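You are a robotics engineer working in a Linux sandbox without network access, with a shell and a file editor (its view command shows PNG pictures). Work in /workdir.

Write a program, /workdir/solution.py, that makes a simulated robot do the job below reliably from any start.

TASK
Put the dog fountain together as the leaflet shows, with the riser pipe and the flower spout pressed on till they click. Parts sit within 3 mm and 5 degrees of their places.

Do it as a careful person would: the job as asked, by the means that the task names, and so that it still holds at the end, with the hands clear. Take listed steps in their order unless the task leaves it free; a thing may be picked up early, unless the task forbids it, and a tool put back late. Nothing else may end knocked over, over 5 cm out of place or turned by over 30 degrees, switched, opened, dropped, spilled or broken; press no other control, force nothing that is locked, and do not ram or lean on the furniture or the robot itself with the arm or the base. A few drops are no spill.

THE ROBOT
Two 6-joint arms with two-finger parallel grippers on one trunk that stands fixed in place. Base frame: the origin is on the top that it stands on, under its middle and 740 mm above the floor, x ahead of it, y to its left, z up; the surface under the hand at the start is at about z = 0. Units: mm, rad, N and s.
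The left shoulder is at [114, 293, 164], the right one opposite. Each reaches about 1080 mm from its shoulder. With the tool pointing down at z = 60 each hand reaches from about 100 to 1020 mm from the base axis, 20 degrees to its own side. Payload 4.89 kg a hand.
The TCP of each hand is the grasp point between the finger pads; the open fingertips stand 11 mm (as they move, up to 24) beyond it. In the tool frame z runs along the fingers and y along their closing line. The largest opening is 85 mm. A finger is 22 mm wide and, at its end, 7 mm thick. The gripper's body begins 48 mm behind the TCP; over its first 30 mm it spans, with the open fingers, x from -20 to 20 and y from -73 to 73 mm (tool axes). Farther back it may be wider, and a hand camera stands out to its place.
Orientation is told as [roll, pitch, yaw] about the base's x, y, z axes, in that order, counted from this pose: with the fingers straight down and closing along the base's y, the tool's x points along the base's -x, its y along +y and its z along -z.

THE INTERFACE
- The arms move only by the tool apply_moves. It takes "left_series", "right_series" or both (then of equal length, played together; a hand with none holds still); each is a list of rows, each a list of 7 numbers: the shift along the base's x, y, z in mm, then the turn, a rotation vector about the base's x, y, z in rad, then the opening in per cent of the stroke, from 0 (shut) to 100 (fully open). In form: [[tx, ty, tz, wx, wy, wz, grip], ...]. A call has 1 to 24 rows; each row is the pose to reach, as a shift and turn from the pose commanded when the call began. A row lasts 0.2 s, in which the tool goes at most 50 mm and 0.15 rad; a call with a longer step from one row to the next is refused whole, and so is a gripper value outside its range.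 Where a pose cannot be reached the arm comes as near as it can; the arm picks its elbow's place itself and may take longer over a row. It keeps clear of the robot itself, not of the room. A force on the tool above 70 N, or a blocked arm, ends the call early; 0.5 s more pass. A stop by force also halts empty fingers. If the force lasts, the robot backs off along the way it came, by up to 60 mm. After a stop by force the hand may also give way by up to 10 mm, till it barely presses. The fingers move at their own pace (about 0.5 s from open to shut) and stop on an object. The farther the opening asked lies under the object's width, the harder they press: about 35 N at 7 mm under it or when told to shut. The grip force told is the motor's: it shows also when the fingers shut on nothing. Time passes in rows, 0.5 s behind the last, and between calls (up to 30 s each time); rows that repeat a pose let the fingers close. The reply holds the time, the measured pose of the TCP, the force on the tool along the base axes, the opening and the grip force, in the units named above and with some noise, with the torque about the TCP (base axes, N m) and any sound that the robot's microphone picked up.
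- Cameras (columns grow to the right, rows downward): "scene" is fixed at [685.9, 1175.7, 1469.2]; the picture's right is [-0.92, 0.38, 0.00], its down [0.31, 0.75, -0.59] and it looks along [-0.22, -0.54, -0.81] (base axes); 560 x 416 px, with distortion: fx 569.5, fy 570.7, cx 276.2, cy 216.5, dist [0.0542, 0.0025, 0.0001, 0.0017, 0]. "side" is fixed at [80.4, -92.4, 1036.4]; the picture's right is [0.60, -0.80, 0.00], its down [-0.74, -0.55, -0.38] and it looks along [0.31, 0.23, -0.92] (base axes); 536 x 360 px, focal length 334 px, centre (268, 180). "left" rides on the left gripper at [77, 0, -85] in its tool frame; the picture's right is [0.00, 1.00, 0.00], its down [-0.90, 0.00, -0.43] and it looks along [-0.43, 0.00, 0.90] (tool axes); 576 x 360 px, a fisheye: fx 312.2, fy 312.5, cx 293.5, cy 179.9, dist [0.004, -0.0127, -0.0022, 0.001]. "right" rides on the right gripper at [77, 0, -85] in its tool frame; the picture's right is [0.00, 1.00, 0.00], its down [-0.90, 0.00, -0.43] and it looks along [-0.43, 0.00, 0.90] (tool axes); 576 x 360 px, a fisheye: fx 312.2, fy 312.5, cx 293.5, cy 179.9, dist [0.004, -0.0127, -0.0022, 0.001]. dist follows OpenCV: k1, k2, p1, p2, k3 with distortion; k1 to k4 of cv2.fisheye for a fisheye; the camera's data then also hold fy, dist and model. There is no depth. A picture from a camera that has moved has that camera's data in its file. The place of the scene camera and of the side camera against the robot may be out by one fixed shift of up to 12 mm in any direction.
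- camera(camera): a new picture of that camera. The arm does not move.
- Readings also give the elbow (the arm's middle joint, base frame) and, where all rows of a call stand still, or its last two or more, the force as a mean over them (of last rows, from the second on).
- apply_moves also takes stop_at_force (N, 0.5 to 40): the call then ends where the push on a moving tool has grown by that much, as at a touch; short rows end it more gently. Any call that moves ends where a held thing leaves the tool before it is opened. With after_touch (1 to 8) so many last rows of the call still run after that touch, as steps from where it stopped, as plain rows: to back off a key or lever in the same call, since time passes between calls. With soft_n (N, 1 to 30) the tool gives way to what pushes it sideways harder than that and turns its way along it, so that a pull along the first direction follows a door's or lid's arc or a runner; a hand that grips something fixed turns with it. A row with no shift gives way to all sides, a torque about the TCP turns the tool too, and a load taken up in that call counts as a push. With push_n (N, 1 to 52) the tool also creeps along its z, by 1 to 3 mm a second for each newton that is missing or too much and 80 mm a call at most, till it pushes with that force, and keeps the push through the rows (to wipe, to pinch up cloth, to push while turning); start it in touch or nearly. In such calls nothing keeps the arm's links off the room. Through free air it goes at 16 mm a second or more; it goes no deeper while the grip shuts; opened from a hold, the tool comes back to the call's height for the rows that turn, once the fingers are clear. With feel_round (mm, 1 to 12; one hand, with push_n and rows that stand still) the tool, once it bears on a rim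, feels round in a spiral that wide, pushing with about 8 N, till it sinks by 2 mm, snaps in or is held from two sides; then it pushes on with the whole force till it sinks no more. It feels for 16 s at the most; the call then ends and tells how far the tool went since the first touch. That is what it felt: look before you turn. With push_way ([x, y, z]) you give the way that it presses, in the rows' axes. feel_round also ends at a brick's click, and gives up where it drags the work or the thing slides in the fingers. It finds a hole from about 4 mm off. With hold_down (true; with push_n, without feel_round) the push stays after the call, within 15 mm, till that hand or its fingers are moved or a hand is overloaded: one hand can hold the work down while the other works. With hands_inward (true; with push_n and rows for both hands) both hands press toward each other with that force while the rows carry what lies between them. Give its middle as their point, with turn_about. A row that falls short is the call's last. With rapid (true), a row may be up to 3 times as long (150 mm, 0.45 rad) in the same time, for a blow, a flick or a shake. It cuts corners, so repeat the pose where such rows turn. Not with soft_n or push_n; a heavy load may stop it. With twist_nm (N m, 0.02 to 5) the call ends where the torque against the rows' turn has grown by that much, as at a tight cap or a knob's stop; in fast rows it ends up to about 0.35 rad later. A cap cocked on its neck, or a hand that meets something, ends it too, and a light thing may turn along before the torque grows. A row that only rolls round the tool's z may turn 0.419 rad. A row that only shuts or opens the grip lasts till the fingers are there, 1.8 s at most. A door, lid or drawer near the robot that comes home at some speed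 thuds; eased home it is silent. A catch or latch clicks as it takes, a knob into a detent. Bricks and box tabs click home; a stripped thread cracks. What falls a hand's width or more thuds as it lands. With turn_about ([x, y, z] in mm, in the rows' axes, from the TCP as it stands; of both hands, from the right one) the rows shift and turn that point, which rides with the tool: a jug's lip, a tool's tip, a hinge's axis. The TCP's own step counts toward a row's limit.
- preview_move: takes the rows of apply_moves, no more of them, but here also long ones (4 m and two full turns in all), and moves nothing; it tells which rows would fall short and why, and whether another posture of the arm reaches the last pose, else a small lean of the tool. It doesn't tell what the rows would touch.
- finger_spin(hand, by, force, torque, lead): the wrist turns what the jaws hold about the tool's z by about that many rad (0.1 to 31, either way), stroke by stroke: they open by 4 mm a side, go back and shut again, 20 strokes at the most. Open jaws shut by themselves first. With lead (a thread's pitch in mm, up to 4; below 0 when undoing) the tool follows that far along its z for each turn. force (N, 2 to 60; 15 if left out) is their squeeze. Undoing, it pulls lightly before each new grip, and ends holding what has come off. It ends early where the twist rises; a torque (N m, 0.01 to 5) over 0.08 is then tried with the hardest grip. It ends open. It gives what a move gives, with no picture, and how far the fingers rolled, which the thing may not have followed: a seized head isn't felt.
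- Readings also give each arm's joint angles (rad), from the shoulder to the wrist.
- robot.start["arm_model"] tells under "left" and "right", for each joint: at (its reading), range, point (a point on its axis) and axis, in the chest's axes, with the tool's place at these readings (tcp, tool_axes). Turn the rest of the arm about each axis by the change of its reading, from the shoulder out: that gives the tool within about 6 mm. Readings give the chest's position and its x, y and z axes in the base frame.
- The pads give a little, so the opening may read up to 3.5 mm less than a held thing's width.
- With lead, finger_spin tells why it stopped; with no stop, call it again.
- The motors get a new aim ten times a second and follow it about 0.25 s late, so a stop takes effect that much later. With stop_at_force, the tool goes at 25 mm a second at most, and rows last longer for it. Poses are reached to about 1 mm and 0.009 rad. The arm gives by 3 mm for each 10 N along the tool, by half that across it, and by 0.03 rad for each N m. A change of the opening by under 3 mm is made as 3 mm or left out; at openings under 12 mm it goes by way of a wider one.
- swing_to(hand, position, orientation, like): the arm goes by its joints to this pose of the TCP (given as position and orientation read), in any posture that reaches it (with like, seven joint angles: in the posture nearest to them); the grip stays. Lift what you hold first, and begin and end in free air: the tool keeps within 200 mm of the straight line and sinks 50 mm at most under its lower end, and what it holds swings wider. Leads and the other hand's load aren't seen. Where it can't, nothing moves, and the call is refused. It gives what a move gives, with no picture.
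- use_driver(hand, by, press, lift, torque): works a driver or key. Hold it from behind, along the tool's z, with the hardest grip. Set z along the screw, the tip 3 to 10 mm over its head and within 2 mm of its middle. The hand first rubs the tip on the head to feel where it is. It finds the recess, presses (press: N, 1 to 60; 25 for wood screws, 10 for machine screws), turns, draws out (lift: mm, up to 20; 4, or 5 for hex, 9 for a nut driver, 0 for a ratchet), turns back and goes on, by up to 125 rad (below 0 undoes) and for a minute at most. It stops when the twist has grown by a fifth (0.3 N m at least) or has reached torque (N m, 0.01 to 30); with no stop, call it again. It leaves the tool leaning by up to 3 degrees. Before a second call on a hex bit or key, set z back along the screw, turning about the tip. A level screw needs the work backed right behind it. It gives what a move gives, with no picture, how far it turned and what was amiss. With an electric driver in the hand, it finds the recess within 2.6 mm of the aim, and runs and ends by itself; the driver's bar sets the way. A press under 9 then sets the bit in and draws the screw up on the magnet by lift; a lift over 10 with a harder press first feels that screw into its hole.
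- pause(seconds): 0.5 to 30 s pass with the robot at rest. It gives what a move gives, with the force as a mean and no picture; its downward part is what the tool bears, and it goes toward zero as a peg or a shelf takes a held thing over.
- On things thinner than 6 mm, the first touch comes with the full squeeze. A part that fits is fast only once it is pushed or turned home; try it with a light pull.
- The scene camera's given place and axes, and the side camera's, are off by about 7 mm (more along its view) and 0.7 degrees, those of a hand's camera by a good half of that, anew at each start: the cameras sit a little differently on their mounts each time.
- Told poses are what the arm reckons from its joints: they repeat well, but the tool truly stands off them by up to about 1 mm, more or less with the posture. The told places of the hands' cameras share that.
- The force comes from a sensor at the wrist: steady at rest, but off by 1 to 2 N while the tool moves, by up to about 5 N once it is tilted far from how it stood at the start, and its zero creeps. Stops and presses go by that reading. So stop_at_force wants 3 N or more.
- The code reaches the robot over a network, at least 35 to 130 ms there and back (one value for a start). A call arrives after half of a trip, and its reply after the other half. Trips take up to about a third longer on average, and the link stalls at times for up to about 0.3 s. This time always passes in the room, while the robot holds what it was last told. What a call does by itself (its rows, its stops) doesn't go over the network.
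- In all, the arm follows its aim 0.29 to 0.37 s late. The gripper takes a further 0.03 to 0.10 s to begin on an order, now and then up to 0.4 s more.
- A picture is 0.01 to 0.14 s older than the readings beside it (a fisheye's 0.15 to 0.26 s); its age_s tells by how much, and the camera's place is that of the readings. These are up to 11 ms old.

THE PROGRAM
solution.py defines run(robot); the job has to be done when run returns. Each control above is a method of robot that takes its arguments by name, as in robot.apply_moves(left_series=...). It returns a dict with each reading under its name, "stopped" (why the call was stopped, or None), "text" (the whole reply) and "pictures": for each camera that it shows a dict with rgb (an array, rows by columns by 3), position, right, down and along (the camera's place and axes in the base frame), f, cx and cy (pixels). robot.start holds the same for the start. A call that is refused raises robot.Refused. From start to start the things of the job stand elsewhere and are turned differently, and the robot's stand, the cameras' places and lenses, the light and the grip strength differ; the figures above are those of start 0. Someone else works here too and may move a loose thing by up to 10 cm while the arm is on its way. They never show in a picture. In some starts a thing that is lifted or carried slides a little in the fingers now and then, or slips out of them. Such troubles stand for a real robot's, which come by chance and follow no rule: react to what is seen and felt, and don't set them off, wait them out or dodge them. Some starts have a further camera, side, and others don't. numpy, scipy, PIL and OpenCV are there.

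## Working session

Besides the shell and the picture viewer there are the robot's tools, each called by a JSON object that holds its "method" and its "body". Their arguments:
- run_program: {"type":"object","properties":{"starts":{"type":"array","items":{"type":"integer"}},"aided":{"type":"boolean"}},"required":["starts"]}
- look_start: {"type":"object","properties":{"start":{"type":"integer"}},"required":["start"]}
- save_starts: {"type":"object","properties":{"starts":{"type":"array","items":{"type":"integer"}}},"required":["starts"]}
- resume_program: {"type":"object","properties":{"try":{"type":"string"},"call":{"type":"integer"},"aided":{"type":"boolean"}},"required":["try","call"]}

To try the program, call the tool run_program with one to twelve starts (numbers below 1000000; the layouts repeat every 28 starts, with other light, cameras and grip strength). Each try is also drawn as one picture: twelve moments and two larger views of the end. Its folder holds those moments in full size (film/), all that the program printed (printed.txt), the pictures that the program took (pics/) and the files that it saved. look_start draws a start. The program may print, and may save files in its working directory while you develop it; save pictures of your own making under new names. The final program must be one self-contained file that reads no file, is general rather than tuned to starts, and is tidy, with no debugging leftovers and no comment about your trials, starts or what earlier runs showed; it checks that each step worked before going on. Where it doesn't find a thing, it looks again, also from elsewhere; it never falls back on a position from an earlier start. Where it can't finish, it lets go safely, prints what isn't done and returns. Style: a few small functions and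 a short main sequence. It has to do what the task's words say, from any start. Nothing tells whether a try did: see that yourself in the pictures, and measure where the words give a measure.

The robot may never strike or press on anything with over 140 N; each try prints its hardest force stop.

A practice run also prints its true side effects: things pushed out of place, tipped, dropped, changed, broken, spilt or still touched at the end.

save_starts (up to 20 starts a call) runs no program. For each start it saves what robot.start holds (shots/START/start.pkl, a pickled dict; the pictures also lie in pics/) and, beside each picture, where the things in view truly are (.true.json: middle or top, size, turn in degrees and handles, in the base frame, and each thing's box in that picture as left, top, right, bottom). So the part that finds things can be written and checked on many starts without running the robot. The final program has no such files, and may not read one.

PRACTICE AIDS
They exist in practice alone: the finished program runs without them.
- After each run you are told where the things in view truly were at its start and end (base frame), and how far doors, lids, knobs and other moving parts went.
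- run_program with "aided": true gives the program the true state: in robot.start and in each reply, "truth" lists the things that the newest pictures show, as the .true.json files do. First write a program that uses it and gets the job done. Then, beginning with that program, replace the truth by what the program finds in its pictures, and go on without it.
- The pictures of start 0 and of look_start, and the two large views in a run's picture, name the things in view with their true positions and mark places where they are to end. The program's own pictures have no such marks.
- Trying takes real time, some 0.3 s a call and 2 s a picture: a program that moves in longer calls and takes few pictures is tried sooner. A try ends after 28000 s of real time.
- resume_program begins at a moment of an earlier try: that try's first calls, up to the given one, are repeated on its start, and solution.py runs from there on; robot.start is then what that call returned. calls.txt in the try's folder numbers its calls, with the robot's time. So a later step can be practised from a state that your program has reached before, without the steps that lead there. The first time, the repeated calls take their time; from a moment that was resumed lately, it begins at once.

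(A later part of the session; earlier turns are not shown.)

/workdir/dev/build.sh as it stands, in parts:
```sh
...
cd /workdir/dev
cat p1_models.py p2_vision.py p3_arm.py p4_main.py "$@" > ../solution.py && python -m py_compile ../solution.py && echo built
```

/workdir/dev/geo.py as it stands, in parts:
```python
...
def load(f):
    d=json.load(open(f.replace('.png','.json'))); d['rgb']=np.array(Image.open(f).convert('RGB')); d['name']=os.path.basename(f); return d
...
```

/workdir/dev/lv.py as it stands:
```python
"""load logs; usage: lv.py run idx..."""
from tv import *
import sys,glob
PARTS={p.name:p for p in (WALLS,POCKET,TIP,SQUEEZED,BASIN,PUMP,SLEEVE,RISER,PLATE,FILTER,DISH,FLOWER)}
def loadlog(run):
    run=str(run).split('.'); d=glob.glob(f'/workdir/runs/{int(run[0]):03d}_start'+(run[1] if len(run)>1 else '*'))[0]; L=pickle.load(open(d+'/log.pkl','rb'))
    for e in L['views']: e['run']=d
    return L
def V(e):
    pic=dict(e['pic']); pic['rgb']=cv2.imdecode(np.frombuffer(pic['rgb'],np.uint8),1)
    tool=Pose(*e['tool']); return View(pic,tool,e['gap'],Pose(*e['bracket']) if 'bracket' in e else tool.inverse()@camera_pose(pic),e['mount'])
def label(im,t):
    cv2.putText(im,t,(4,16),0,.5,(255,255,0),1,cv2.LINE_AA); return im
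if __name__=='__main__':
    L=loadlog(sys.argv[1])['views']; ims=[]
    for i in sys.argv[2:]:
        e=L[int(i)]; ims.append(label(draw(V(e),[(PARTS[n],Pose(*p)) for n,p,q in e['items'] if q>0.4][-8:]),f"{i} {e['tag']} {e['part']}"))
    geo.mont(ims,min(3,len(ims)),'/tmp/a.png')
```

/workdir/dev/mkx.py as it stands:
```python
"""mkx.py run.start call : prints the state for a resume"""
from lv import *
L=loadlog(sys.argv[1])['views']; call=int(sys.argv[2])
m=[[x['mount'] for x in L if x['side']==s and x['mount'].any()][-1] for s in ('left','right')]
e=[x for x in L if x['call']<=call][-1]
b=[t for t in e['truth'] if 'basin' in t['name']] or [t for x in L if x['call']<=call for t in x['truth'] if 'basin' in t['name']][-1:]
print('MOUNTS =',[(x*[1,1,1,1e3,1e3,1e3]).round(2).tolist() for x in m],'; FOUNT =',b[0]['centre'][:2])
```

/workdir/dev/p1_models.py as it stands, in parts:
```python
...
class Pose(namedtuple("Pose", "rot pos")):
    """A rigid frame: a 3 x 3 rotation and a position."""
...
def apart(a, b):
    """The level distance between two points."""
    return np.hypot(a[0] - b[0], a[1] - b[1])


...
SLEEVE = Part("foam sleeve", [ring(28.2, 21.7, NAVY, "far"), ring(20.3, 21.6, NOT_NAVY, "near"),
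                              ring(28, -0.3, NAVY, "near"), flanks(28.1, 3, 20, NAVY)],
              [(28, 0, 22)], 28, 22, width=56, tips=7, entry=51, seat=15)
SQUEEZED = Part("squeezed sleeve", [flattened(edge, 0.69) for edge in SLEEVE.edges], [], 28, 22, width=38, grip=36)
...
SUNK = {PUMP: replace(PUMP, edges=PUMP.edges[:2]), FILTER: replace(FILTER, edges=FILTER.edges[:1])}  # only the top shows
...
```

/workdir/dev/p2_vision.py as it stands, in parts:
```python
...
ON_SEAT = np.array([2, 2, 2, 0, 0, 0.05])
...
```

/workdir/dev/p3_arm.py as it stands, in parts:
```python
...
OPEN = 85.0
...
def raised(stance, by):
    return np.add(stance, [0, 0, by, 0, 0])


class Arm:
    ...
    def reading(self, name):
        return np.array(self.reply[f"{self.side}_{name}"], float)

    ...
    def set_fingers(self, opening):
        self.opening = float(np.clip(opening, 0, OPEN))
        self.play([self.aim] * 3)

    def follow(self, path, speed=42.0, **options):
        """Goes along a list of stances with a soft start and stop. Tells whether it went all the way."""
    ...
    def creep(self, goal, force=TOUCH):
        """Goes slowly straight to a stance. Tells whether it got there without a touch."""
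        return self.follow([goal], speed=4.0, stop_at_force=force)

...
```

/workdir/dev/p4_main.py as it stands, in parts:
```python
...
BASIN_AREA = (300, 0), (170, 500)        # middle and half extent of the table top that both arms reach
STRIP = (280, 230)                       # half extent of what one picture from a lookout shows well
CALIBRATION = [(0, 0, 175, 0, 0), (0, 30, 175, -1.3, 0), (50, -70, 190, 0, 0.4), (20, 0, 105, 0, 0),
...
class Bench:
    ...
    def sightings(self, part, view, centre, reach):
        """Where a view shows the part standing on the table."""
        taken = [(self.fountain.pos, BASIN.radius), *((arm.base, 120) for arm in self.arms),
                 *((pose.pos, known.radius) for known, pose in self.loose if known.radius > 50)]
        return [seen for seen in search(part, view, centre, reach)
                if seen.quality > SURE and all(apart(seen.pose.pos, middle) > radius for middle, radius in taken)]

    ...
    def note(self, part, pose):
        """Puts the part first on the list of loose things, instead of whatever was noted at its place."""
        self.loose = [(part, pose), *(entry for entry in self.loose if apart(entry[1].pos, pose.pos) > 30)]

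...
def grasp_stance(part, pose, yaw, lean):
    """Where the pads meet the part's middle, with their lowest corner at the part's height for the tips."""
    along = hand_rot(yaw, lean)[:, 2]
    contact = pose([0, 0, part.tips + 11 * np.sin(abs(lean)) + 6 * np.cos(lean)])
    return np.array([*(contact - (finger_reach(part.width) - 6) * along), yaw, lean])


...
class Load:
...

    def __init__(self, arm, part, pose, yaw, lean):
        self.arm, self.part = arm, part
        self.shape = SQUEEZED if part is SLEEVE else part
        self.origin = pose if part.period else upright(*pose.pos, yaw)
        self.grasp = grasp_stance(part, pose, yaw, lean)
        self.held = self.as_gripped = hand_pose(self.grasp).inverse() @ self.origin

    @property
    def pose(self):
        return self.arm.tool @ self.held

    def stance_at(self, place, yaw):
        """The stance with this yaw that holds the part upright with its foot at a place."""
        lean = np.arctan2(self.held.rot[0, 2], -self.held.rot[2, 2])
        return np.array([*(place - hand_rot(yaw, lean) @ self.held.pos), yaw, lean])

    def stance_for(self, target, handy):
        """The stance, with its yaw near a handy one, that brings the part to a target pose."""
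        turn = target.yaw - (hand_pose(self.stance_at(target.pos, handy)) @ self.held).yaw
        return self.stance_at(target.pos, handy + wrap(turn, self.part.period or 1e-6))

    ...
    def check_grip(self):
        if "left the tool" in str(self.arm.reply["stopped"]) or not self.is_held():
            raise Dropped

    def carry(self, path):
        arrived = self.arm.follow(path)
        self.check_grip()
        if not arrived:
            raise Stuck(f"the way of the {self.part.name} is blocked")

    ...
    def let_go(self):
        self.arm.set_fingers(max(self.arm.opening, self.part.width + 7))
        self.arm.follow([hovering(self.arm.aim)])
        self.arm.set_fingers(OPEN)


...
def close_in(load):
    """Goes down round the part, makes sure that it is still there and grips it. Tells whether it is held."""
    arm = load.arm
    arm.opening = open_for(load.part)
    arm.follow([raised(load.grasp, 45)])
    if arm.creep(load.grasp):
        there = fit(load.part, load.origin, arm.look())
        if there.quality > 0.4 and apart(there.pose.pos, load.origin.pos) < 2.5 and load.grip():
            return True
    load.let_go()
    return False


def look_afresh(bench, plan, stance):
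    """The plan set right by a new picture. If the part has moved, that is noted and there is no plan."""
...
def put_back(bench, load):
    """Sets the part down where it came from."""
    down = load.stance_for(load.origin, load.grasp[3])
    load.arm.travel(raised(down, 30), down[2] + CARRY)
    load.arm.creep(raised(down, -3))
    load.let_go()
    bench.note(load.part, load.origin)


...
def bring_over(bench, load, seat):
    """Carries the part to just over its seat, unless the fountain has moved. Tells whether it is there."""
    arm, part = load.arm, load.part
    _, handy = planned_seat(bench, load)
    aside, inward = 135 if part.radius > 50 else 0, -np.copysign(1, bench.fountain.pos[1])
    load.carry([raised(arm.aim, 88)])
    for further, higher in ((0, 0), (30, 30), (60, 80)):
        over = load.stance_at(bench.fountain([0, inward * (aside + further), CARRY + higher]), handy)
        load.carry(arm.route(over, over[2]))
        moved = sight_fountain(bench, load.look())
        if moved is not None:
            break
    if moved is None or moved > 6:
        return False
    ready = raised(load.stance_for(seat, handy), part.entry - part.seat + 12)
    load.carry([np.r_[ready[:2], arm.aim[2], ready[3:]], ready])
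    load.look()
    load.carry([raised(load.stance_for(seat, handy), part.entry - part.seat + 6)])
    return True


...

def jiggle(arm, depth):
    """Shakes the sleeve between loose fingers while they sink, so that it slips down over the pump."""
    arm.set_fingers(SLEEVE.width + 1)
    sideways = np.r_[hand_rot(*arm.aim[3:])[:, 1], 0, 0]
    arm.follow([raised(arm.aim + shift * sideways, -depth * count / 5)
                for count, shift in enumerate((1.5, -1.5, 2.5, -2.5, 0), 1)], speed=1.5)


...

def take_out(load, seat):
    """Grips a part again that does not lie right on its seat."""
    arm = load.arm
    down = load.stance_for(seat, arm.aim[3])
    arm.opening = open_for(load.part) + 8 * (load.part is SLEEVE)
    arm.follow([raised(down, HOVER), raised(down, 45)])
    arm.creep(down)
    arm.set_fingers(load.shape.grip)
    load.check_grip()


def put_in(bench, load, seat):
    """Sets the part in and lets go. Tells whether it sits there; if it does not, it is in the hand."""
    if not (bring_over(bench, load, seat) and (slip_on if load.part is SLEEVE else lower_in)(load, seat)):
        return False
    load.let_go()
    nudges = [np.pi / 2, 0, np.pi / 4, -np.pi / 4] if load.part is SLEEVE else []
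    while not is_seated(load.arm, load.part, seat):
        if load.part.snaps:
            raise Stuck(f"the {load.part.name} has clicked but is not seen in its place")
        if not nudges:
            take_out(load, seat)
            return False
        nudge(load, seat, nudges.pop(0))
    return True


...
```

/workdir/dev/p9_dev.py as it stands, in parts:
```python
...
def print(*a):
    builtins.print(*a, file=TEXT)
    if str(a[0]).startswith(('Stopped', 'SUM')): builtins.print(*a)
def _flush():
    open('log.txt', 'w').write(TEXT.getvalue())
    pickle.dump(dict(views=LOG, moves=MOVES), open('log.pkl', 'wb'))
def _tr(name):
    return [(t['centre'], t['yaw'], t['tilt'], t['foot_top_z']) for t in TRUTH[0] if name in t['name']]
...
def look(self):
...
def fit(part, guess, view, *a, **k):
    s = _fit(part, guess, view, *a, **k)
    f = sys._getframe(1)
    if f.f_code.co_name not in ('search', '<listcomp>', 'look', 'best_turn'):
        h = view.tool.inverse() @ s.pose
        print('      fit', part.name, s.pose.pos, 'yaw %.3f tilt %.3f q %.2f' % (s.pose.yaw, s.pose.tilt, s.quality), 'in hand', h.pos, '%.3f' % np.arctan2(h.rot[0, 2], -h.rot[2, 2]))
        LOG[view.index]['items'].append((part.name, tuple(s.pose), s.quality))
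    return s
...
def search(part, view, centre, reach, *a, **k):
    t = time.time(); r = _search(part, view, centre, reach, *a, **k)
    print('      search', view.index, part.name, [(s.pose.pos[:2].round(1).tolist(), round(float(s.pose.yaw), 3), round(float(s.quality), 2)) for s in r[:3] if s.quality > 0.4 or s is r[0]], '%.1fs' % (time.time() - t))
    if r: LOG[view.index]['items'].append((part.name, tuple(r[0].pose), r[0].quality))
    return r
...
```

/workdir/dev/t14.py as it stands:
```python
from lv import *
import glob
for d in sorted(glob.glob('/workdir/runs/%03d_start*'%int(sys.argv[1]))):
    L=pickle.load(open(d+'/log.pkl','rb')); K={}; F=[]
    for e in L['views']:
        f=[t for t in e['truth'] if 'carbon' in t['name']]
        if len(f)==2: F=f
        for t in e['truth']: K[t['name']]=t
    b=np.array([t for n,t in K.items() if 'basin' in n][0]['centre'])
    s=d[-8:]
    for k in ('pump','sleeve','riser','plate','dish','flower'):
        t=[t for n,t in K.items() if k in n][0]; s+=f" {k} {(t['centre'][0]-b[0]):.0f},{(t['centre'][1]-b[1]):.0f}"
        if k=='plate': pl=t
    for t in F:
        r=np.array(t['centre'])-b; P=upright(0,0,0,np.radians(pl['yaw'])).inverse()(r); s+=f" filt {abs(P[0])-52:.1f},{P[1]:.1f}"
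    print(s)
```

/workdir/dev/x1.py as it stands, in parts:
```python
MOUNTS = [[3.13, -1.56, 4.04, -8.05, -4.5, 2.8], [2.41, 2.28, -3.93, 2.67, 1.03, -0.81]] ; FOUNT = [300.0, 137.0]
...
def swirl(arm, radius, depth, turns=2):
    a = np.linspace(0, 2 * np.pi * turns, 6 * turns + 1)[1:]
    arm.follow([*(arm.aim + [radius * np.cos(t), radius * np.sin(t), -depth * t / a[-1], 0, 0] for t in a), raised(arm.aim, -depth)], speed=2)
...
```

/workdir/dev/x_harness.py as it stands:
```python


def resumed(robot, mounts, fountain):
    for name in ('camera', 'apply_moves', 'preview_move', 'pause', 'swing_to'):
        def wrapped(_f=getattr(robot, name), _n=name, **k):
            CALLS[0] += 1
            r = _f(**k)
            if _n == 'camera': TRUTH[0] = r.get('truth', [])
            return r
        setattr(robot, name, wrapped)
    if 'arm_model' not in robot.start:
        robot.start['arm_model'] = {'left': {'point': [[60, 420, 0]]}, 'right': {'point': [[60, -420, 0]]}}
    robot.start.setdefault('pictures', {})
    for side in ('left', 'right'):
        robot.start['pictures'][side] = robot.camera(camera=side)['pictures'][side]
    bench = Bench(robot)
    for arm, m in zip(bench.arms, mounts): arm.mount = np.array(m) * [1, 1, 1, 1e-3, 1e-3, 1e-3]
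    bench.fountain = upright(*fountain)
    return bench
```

View /tmp/a.png

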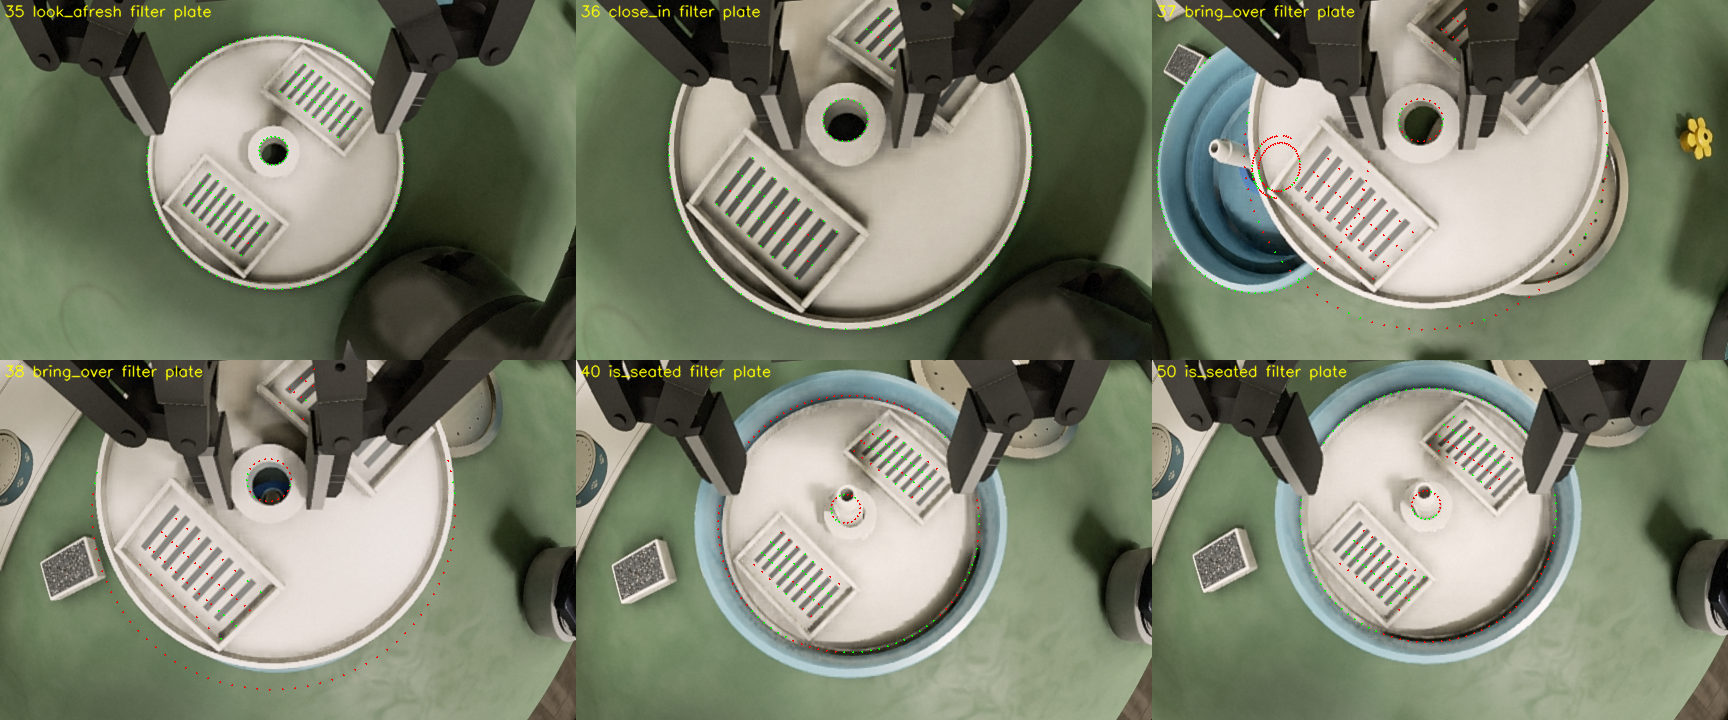

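```bash
cd /workdir/dev; python - <<'E'
from lv import *
import glob
for d in sorted(glob.glob('../runs/02[349]_start*')):
    r=d.split('/')[-1]; L=loadlog(r[:3]+'.'+r.split('start')[1])['views']
    for nm in ('filter plate','drinking dish'):
        g=[e for e in L if e['tag']=='close_in' and e['part']==nm]; b=[e for e in L if e['tag']=='bring_over' and e['part']==nm]
        if not g or not b: continue
        t=Pose(*g[-1]['tool']); base=np.array([60,420 if g[-1]['side']=='left' else -420])
        tr=lambda e:[x for x in e['truth'] if x['name']==nm][0]
        dist=np.hypot(*(np.array(tr(g[-1])['centre'][:2])-base))
        if dist<260 or tr(b[-1])['tilt']>0: print(r,nm,tr(g[-1])['centre'][:2],round(dist),'yaw %.2f lean %.2f'%(t.yaw,np.arctan2(t.rot[2,0],-t.rot[2,2])),'tilt',[tr(e)['tilt'] for e in b])
E
ls ../runs/029_start37/film; python -c "
import pickle,glob
s=pickle.load(open(sorted(glob.glob('/workdir/shots/*/start.pkl'))[0],'rb')); print(s['arm_model']['left'])"
```

```text
023_start13 filter plate [281.0, 372.0] 226 yaw -0.82 lean 0.12 tilt [0, 0]
023_start14 filter plate [270.0, 374.0] 215 yaw -0.54 lean 0.24 tilt [0, 0]
023_start15 filter plate [259.0, 372.0] 205 yaw -0.76 lean 0.24 tilt [0, 0]
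023_start15 drinking dish [146.0, -132.0] 301 yaw 0.00 lean -0.01 tilt [1, 1]
023_start16 filter plate [295.0, 378.0] 239 yaw -0.67 lean 0.12 tilt [0, 0]
023_start17 filter plate [255.0, 374.0] 200 yaw -0.62 lean 0.25 tilt [0, 0]
023_start18 filter plate [291.0, 372.0] 236 yaw -0.65 lean 0.12 tilt [0, 0]
023_start18 drinking dish [205.0, -93.0] 358 yaw 0.01 lean -0.00 tilt [0, 5]
023_start19 filter plate [288.0, 381.0] 231 yaw -0.74 lean 0.13 tilt [0, 0]
023_start20 filter plate [261.0, 347.0] 214 yaw -0.85 lean 0.24 tilt [0, 0]
023_start21 filter plate [273.0, 387.0] 216 yaw -0.74 lean 0.24 tilt [0, 0]
023_start22 filter plate [295.0, 385.0] 238 yaw -0.53 lean 0.12 tilt [0, 0]
023_start23 filter plate [288.0, 384.0] 231 yaw -0.58 lean 0.12 tilt [1, 0]
023_start7 filter plate [293.0, 379.0] 237 yaw -0.63 lean 0.12 tilt [0, 0]
024_start18 filter plate [291.0, 372.0] 236 yaw -0.66 lean 0.12 tilt [0, 0]
024_start21 filter plate [273.0, 387.0] 216 yaw -0.75 lean 0.24 tilt [0, 0]
024_start24 filter plate [294.0, 335.0] 249 yaw -0.96 lean 0.12 tilt [0, 0]
024_start24 drinking dish [190.0, -137.0] 311 yaw -0.02 lean 0.01 tilt [1, 1]
024_start25 filter plate [272.0, 377.0] 216 yaw -0.67 lean 0.24 tilt [0, 0]
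024_start26 filter plate [260.0, 339.0] 216 yaw -0.64 lean 0.12 tilt [0, 0]
024_start27 filter plate [264.0, 391.0] 206 yaw -0.67 lean 0.24 tilt [0, 0]
024_start28 filter plate [295.0, 385.0] 238 yaw -0.52 lean 0.12 tilt [1, 0]
024_start29 filter plate [274.0, 384.0] 217 yaw -0.66 lean 0.24 tilt [0, 0]
024_start30 filter plate [273.0, 382.0] 216 yaw -0.94 lean 0.24 tilt [0, 0]
024_start31 filter plate [269.0, 386.0] 212 yaw -0.59 lean 0.24 tilt [0, 0]
024_start32 filter plate [295.0, 385.0] 238 yaw -0.52 lean 0.13 tilt [0, 0]
024_start33 filter plate [256.0, 380.0] 200 yaw -0.52 lean 0.24 tilt [0, 0]
029_start34 filter plate [276.0, 386.0] 219 yaw -0.85 lean 0.24 tilt [0, 0]
029_start35 filter plate [293.0, 379.0] 237 yaw -0.62 lean 0.12 tilt [0, 0]
029_start36 filter plate [281.0, 384.0] 224 yaw -0.52 lean 0.12 tilt [0, 0]
029_start36 drinking dish [306.0, -75.0] 424 yaw -0.00 lean 0.00 tilt [0, 1]
029_start37 filter plate [241.0, 398.0] 182 yaw -0.93 lean 0.36 tilt [12, 12, 12, 12]
029_start37 drinking dish [266.0, -86.0] 392 yaw 0.01 lean -0.01 tilt [1, 1]
029_start38 filter plate [259.0, 385.0] 202 yaw -0.72 lean 0.24 tilt [0, 0]
029_start39 filter plate [246.0, 375.0] 191 yaw -0.48 lean 0.24 tilt [0, 0]
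029_start40 filter plate [289.0, 389.0] 231 yaw -0.64 lean 0.12 tilt [0, 0]
029_start41 filter plate [281.0, 372.0] 226 yaw -0.81 lean 0.12 tilt [0, 0]
029_start42 filter plate [270.0, 374.0] 215 yaw -0.54 lean 0.24 tilt [0, 0]
029_start43 filter plate [259.0, 372.0] 205 yaw -0.76 lean 0.24 tilt [0, 0]
029_start45 filter plate [255.0, 374.0] 200 yaw -0.63 lean 0.24 tilt [0, 0]
00_0s.png
01_20s.png
02_47s.png
03_91s.png
04_118s.png
05_142s.png
06_177s.png
07_210s.png
08_272s.png
09_321s.png
10_403s.png
11_448s.png
{'at': [-0.40335, 0.15307, 0.0, 1.58703, 1.73905, 1.57132, -0.40265], 'range': [[-2.96706, 2.96706], [-1.65806, 1.95477], [0.0, 0.0], [0.03491, 2.86234], [-1.15192, 4.76475], [-2.96706, 2.96706], [-3.05433, 3.05433]], 'point': [[60.0, 420.0, 0.0], [114.2, 293.1, 0.0], [114.2, 293.1, 0.0], [122.3, 439.0, 420.1], [477.7, 590.6, 354.0], [527.6, 473.8, 354.0], [619.4, 513.1, 253.9]], 'axis': [[0.0, 0.0, -1.0], [-0.3925, 0.9198, 0.0], [0.0, 0.0, 0.0], [-0.3925, 0.9198, 0.0], [0.3925, -0.9198, 0.0], [0.9198, 0.3925, -0.0011], [0.0012, -0.0001, 1.0]], 'slides': [False, False, False, False, False, False, False], 'tcp': [619.2, 513.1, 111.9], 'tool_axes': [[-1.0, -0.0006, 0.0012], [-0.0006, 1.0, 0.0001], [-0.0012, 0.0001, -1.0]]}
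```

View /workdir/runs/029_start37/film.png

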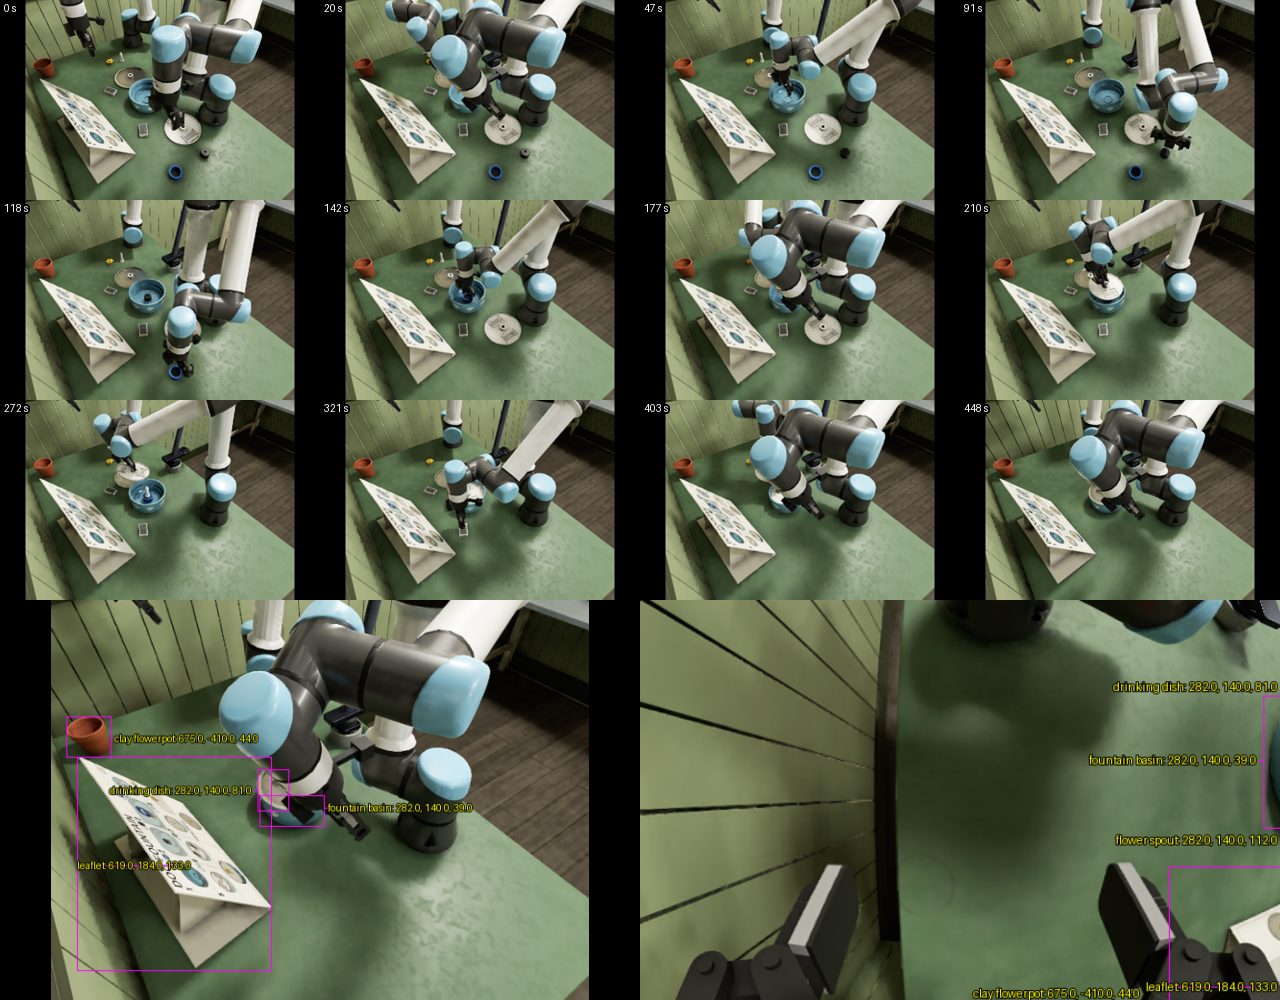

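```bash
cd /workdir/dev; cat > xf.txt <<'E'

def run(robot):
    bench = resumed(robot, MOUNTS, FOUNT)
    arm = bench.arms[0]; CUR[0] = 'filter plate'; arm.opening = 0
    try:
        start = arm.aim.copy()
        for z in (20, 40, 55, 70, 80, 88):
            arm.follow([raised(start, z)]); arm.look(); print('SUM', z, _tr('plate'), arm.reading('ft_force'), arm.reading('joint angles')[:2])
    finally:
        _flush()
E
(python mkx.py 29.37 126; cat xf.txt) > x1.py; ./build.sh p9_dev.py x_harness.py x1.py; python t14.py 29
```

```text
built
_start34 pump 0,0 sleeve 0,0 riser 0,0 plate 0,0 dish 0,0 flower 0,0 filt 0.0,-1.0 filt 1.0,0.0
_start35 pump 0,0 sleeve -1,0 riser 0,0 plate -1,0 dish -1,0 flower 0,0 filt 0.2,-2.3 filt 0.0,-0.7
_start36 pump 1,0 sleeve 1,0 riser 1,0 plate 1,0 dish 1,0 flower 1,0 filt 0.1,1.2 filt 1.0,0.9
_start37 pump 0,0 sleeve 0,0 riser 0,0 plate -1,1 dish 0,0 flower 0,0 filt -0.8,-0.5 filt 0.2,-0.5
_start38 pump 1,0 sleeve 1,0 riser 1,0 plate 0,0 dish 1,0 flower 1,0 filt 0.0,1.0 filt 0.0,-0.0
_start39 pump 0,0 sleeve 0,0 riser 0,0 plate 1,0 dish 0,0 flower 0,0 filt 0.0,1.0 filt 0.0,1.0
_start40 pump 0,0 sleeve 0,0 riser 0,0 plate 0,0 dish 0,0 flower 0,0 filt -0.0,-1.9 filt 0.0,-0.1
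_start41 pump 1,0 sleeve 1,0 riser 1,0 plate 1,0 dish 0,0 flower 1,0 filt 0.0,1.0 filt 0.0,-0.0
_start42 pump 1,0 sleeve 1,0 riser 1,0 plate 1,0 dish 1,0 flower 1,0 filt -1.0,1.0 filt 1.0,1.0
_start43 pump 0,0 sleeve 0,0 riser 0,0 plate 1,-1 dish 0,0 flower 0,0 filt 0.0,1.0 filt 1.0,-0.0
_start44 pump 206,384 sleeve 210,378 riser 20,-409 plate -5,241 dish -48,-225 flower 122,-397 filt 65.7,191.7 filt 35.5,161.3
_start45 pump 0,1 sleeve 0,0 riser 0,1 plate -1,1 dish -1,1 flower 0,1 filt -1.0,-1.0 filt 1.0,0.0
```

{"method": "resume_program", "body": {"try": "029_start37", "call": 126, "aided": true}}

```text
start 37: the program ran to its end; ended at 210 s after 14 calls; force stops 0; side effects: df tray is still touched; picture: runs/038_start37/film.png
truly, at the start (base frame, mm): fountain basin middle [282.0, 140.0, 39.0], turned -91.0 degrees; cordless pump middle [250.0, 558.0, 21.0], turned -77.0 degrees; foam sleeve middle [407.0, 551.0, 11.0], turned -112.0 degrees; filter plate middle [242.0, 398.0, 11.0], turned -87.0 degrees; carbon filter middle [408.0, 296.0, 9.0], turned -27.0 degrees; carbon filter middle [424.0, -42.0, 9.0], turned 29.0 degrees; drinking dish middle [266.0, -86.0, 11.0], turned -90.0 degrees; riser pipe middle [231.0, -269.0, 33.0], turned 148.0 degrees; flower spout middle [310.0, -287.0, 17.0], turned 160.0 degrees; leaflet middle [619.0, 184.0, 133.0], turned -83.0 degrees
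truly, at the end (base frame, mm): fountain basin middle [282.0, 140.0, 39.0], turned -91.0 degrees; cordless pump middle [283.0, 140.0, 30.0], turned -112.0 degrees; foam sleeve middle [283.0, 140.0, 26.0], turned -104.0 degrees; filter plate middle [243.0, 397.0, 99.0], turned -90.0 degrees; carbon filter middle [408.0, 296.0, 9.0], turned -27.0 degrees; carbon filter middle [424.0, -42.0, 9.0], turned 29.0 degrees; drinking dish middle [266.0, -86.0, 11.0], turned -90.0 degrees; riser pipe middle [283.0, 140.0, 72.0], turned 142.0 degrees; flower spout middle [310.0, -287.0, 17.0], turned 160.0 degrees; clay flowerpot middle [675.0, -410.0, 44.0], turned 180.0 degrees; leaflet middle [619.0, 184.0, 133.0], turned -83.0 degrees
SUM 20 [([242.0, 398.0, 31.0], -87.0, 0, [20.0, 42.0])] [-0.2  0.1 -1.3] [-0.19 -0.42]
SUM 40 [([243.0, 397.0, 50.0], -90.0, 11, [15.0, 85.0])] [-0.3 -0.2 -3.3] [-0.19 -0.49]
SUM 55 [([243.0, 398.0, 66.0], -90.0, 12, [29.0, 104.0])] [ 0.   0.2 -1.5] [-0.19 -0.52]
SUM 70 [([243.0, 398.0, 81.0], -90.0, 12, [44.0, 119.0])] [ 0.2  0.2 -1.1] [-0.19 -0.56]
SUM 80 [([243.0, 397.0, 91.0], -90.0, 12, [54.0, 128.0])] [-0.2  0.1 -0.8] [-0.19 -0.58]
SUM 88 [([243.0, 397.0, 99.0], -90.0, 12, [62.0, 136.0])] [-0.1  0.3 -0.8] [-0.19 -0.59]
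```

```bash
cd /workdir/dev; mkdir -p v29; cp p[1-4]*.py v29/; python - <<'E'
s=open('p4_main.py').read()
def rep(a,b):
    global s
    assert s.count(a)==1,(s.count(a),a)
    s=s.replace(a,b)
rep('''STRIP = (280, 230) ''','''ARM_FOOT = 120.0                         # radius of the room that an arm's base takes
STRIP = (280, 230) ''')
rep("*((arm.base, 120) for arm","*((arm.base, ARM_FOOT) for arm")
rep('''    def stance_at(self, place, yaw):''','''    @property
    def sidestep(self):
        """The shift from where the part stood to where it can go up and down without brushing the arm's base."""
        return np.array([max(0, ARM_FOOT + self.part.radius - apart(self.origin.pos, self.arm.base)), 0, 0])

    def stance_at(self, place, yaw):''')
rep('''    down = load.stance_for(load.origin, load.grasp[3])
''','''    place = Pose(load.origin.rot, load.origin.pos + load.sidestep)
    down = load.stance_for(place, load.grasp[3])
''')
rep('''    load.let_go()
    bench.note(load.part, load.origin)


# ---------------------------------------------------------------- putting in''','''    load.let_go()
    bench.note(load.part, place)


# ---------------------------------------------------------------- putting in''')
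rep('''    load.carry([raised(arm.aim, 88)])
''','''    clear = arm.aim + np.r_[load.sidestep, 0, 0]
    load.carry([raised(arm.aim, 18), raised(clear, 22), raised(clear, 88)])
''')
a=s.index("def jiggle(arm, depth):"); b=s.index("def take_out(load, seat):")
s=s[:a]+'''def swirl(arm, seated, stages):
    """Circles over the stance for a seated sleeve. Each stage is an opening, a radius and the height to end at."""
    angles = np.linspace(0, 6 * np.pi, 19)
    circles = np.c_[np.cos(angles), np.sin(angles), np.zeros((19, 3))]
    for opening, radius, height in stages:
        arm.set_fingers(opening)
        path = np.linspace(arm.aim, raised(seated, height), 19)
        arm.follow([*(path + radius * circles)[1:], path[-1]], speed=2)


def slip_on(load, seat):
    """Sets the squeezed sleeve on top of the pump, and lets it spring round between fingers that guide it down."""
    seated = load.stance_for(seat, load.arm.aim[3])
    load.arm.creep(raised(seated, SLEEVE.height), 4)
    load.check_grip()
    seated[2] = SLEEVE.seat + load.grasp[2]
    swirl(load.arm, seated, [(48, 0, 15), (53, 3, 10), (57.5, 1.5, 6)])
    return True


def nudge(load, seat, yaw):
    """Rights a sleeve that hangs cocked on the pump, by lifting its low side."""
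    arm, seated = load.arm, grasp_stance(SLEEVE, seat, yaw, 0)
    arm.opening = OPEN
    arm.follow([raised(seated, 60), raised(seated, 30)])
    if arm.creep(seated):
        swirl(arm, seated, [(64, 0, 4), (60.5, 0, 8), (57, 2, 1)])
    load.let_go()


def is_seated(arm, part, seat):
    """Whether the part is seen lying level on its seat, from where the hand is or from a little way off."""
    shape = SUNK.get(part, part)
    for shift in ([0, 0, 0, 0, 0], [25, 0, 25, 0, 0]):
        arm.follow([arm.aim + shift])
        view = arm.look()
        for guess in (seat, *(seen.pose for seen in search(shape, view, seat.pos, 5, part.seat)[:1])):
            seen = fit(shape, guess, view, ON_SEAT)
            print("   check", seen.pose.pos - seat.pos, round(seen.quality, 2))
            if seen.quality > 0.6 and apart(seen.pose.pos, seat.pos) < 5 and abs(seen.pose.pos[2] - part.seat) < 3:
                return True
    return False


'''+s[b:]
rep("nudges = [np.pi / 2, 0, np.pi / 4, -np.pi / 4] if load.part is SLEEVE else []","nudges = [load.arm.aim[3] + np.pi / 4 * turn for turn in (2, 0, 2, 0, 1, -1) if load.part is SLEEVE]")
open('p4_main.py','w').write(s)
s=open('p1_models.py').read()
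rep("width=56, tips=7,","width=56, tips=5,")
open('p1_models.py','w').write(s)
E
./build.sh p9_dev.py; cd ..; grep -h -B3 -A3 "Dropped" runs/0{18,19,23,24,29}_*/log.txt | cut -c1-230 | head -60
```

```text
built
 [44] look 18 pick_up left t=93.8 at [230.5  553.7   33.3    0.6    0.12] gap 54.4 [([228.0, 553.0, 21.0], -86.0, 0, [0.0, 42.0])]
      fit pump [229.07 552.29   0.  ] yaw -0.000 tilt 0.000 q 0.91 in hand [-1.95 -0.36 33.3 ] 0.118
 [47] move t=98.6 {} at [306.1  538.8  158.8    0.54   0.12] gap 0.0 F [ 0.6  0.4 -0.5] ['heard: thud', 'stopped in row 4 (left hand): the held thing left the tool; the commanded pose is now the measured one']
   ## bring_over raised Dropped()
 [51] look 19 install left t=103.4 at [305.8  538.6  223.5    0.54   0.12] gap 85.1 [([256.0, 574.0, 21.0], -84.0, 0, [0.0, 42.0])]
 [54] look 20 find_seat left t=107.2 at [254.  128.3 106.4  -0.    0. ] gap 85.1 [([256.0, 574.0, 21.0], -84.0, 0, [0.0, 42.0])]
      search 20 basin [([254.5, 128.2], -0.0, 1.0)] 0.0s
--
 [227] look 65 close_in right t=368.9 at [ 381.7  -192.     32.     -0.22   -0.01] gap 57.3 [([382.0, -191.0, 17.0], 167.0, 0, [0.0, 33.0])]
      fit flower spout [ 381.42 -191.48    0.  ] yaw 0.825 tilt 0.000 q 0.89 in hand [ 0.77  0.51 31.99] -0.012
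 [229] move t=372.4 {} at [ 381.3  -192.1   119.9    -0.22   -0.01] gap 9.2 F [-0.6 -0.8 -0.3] ['stopped in row 5 (right hand): the held thing left the tool; the commanded pose is now the measured one']
   ## bring_over raised Dropped()
 [233] look 66 install right t=377.3 at [ 381.1  -192.2   184.4    -0.22   -0.01] gap 85.1 [([381.0, -192.0, 17.0], 167.0, 0, [0.0, 33.0])]
 [237] look 67 find_seat right t=380.8 at [232.6  141.7  191.8    0.52   0.  ] gap 85.1 [([381.0, -192.0, 17.0], 167.0, 0, [0.0, 33.0])]
      search 67 drinking dish [([232.6, 142.0], -0.0, 0.93)] 0.0s
--
 [239] look 61 close_in right t=364.7 at [297.8  -95.7   29.5    0.01   0.  ] gap 46.4 [([296.0, -95.0, 11.0], -93.0, 0, [0.0, 22.0])]
      fit drinking dish [297.7  -95.18   0.  ] yaw -0.000 tilt 0.000 q 0.95 in hand [ 0.03  0.58 29.5 ] 0.002
 [241] move t=368.0 {} at [297.3  -95.8  116.5    0.01   0.  ] gap 0.0 F [-0.9  0.2 -0.2] ['stopped in row 5 (right hand): the held thing left the tool; the commanded pose is now the measured one']
   ## bring_over raised Dropped()
 [245] look 62 install right t=372.9 at [297.   -95.8  181.7    0.01   0.  ] gap 84.8 [([297.0, -94.0, 11.0], -94.0, 0, [0.0, 22.0])]
 [249] look 63 find_seat right t=375.8 at [297.6  136.7  163.8    0.01   0.  ] gap 84.8 [([297.0, -94.0, 11.0], -94.0, 0, [0.0, 22.0])]
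      search 63 basin [([297.9, 136.5], -0.0, 0.99), ([297.9, 136.5], -0.0, 0.99)] 0.0s
--
 [62] look 25 close_in left t=112.5 at [204.6  561.7   34.     0.9    0.24] gap 54.5 [([202.0, 559.0, 21.0], -81.0, 0, [0.0, 42.0])]
      fit pump [202.09 558.47   0.  ] yaw 0.900 tilt 0.000 q 0.98 in hand [-4.01 -0.12 34.01] 0.237
 [65] move t=117.8 {} at [327.3  475.7  159.5    0.67   0.24] gap 0.0 F [-0.7 -0.3  0.3] ['heard: thud', 'stopped in row 7 (left hand): the held thing left the tool; the commanded pose is now the measured one']
   ## bring_over raised Dropped()
 [69] look 26 install left t=122.3 at [327.4  475.3  224.8    0.67   0.24] gap 85.3 [([320.0, 538.0, 21.0], -83.0, 0, [0.0, 42.0])]
 [73] look 27 find_seat left t=125.6 at [295.1 143.  106.4   0.   -0. ] gap 85.3 [([320.0, 538.0, 21.0], -83.0, 0, [0.0, 42.0])]
      search 27 basin [([295.8, 142.9], -0.0, 0.99)] 0.0s
--
 [45] look 18 close_in left t=95.0 at [245.1  569.7   33.8    0.6    0.12] gap 54.3 [([243.0, 568.0, 21.0], -93.0, 0, [0.0, 42.0])]
      fit pump [243.48 568.25   0.  ] yaw 0.600 tilt 0.000 q 0.91 in hand [-1.97 -0.34 33.81] 0.122
 [47] move t=98.0 {} at [245.   569.   121.3    0.6    0.12] gap 18.9 F [-0.2  0.  -0.2] ['stopped in row 5 (left hand): the held thing left the tool; the commanded pose is now the measured one']
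   ## bring_over raised Dropped()
 [51] look 19 install left t=102.7 at [245.   568.6  186.3    0.6    0.12] gap 85.2 [([235.0, 575.0, 21.0], -96.0, 0, [0.0, 42.0])]
 [58] look 20 find_seat left t=107.1 at [301.9  135.9  107.3    0.     0.12] gap 85.2 [([235.0, 575.0, 21.0], -96.0, 0, [0.0, 42.0])]
      search 20 basin [([300.2, 136.0], -0.0, 0.98)] 0.2sgrep: runs/018_*/log.txt: No such file or directory
```

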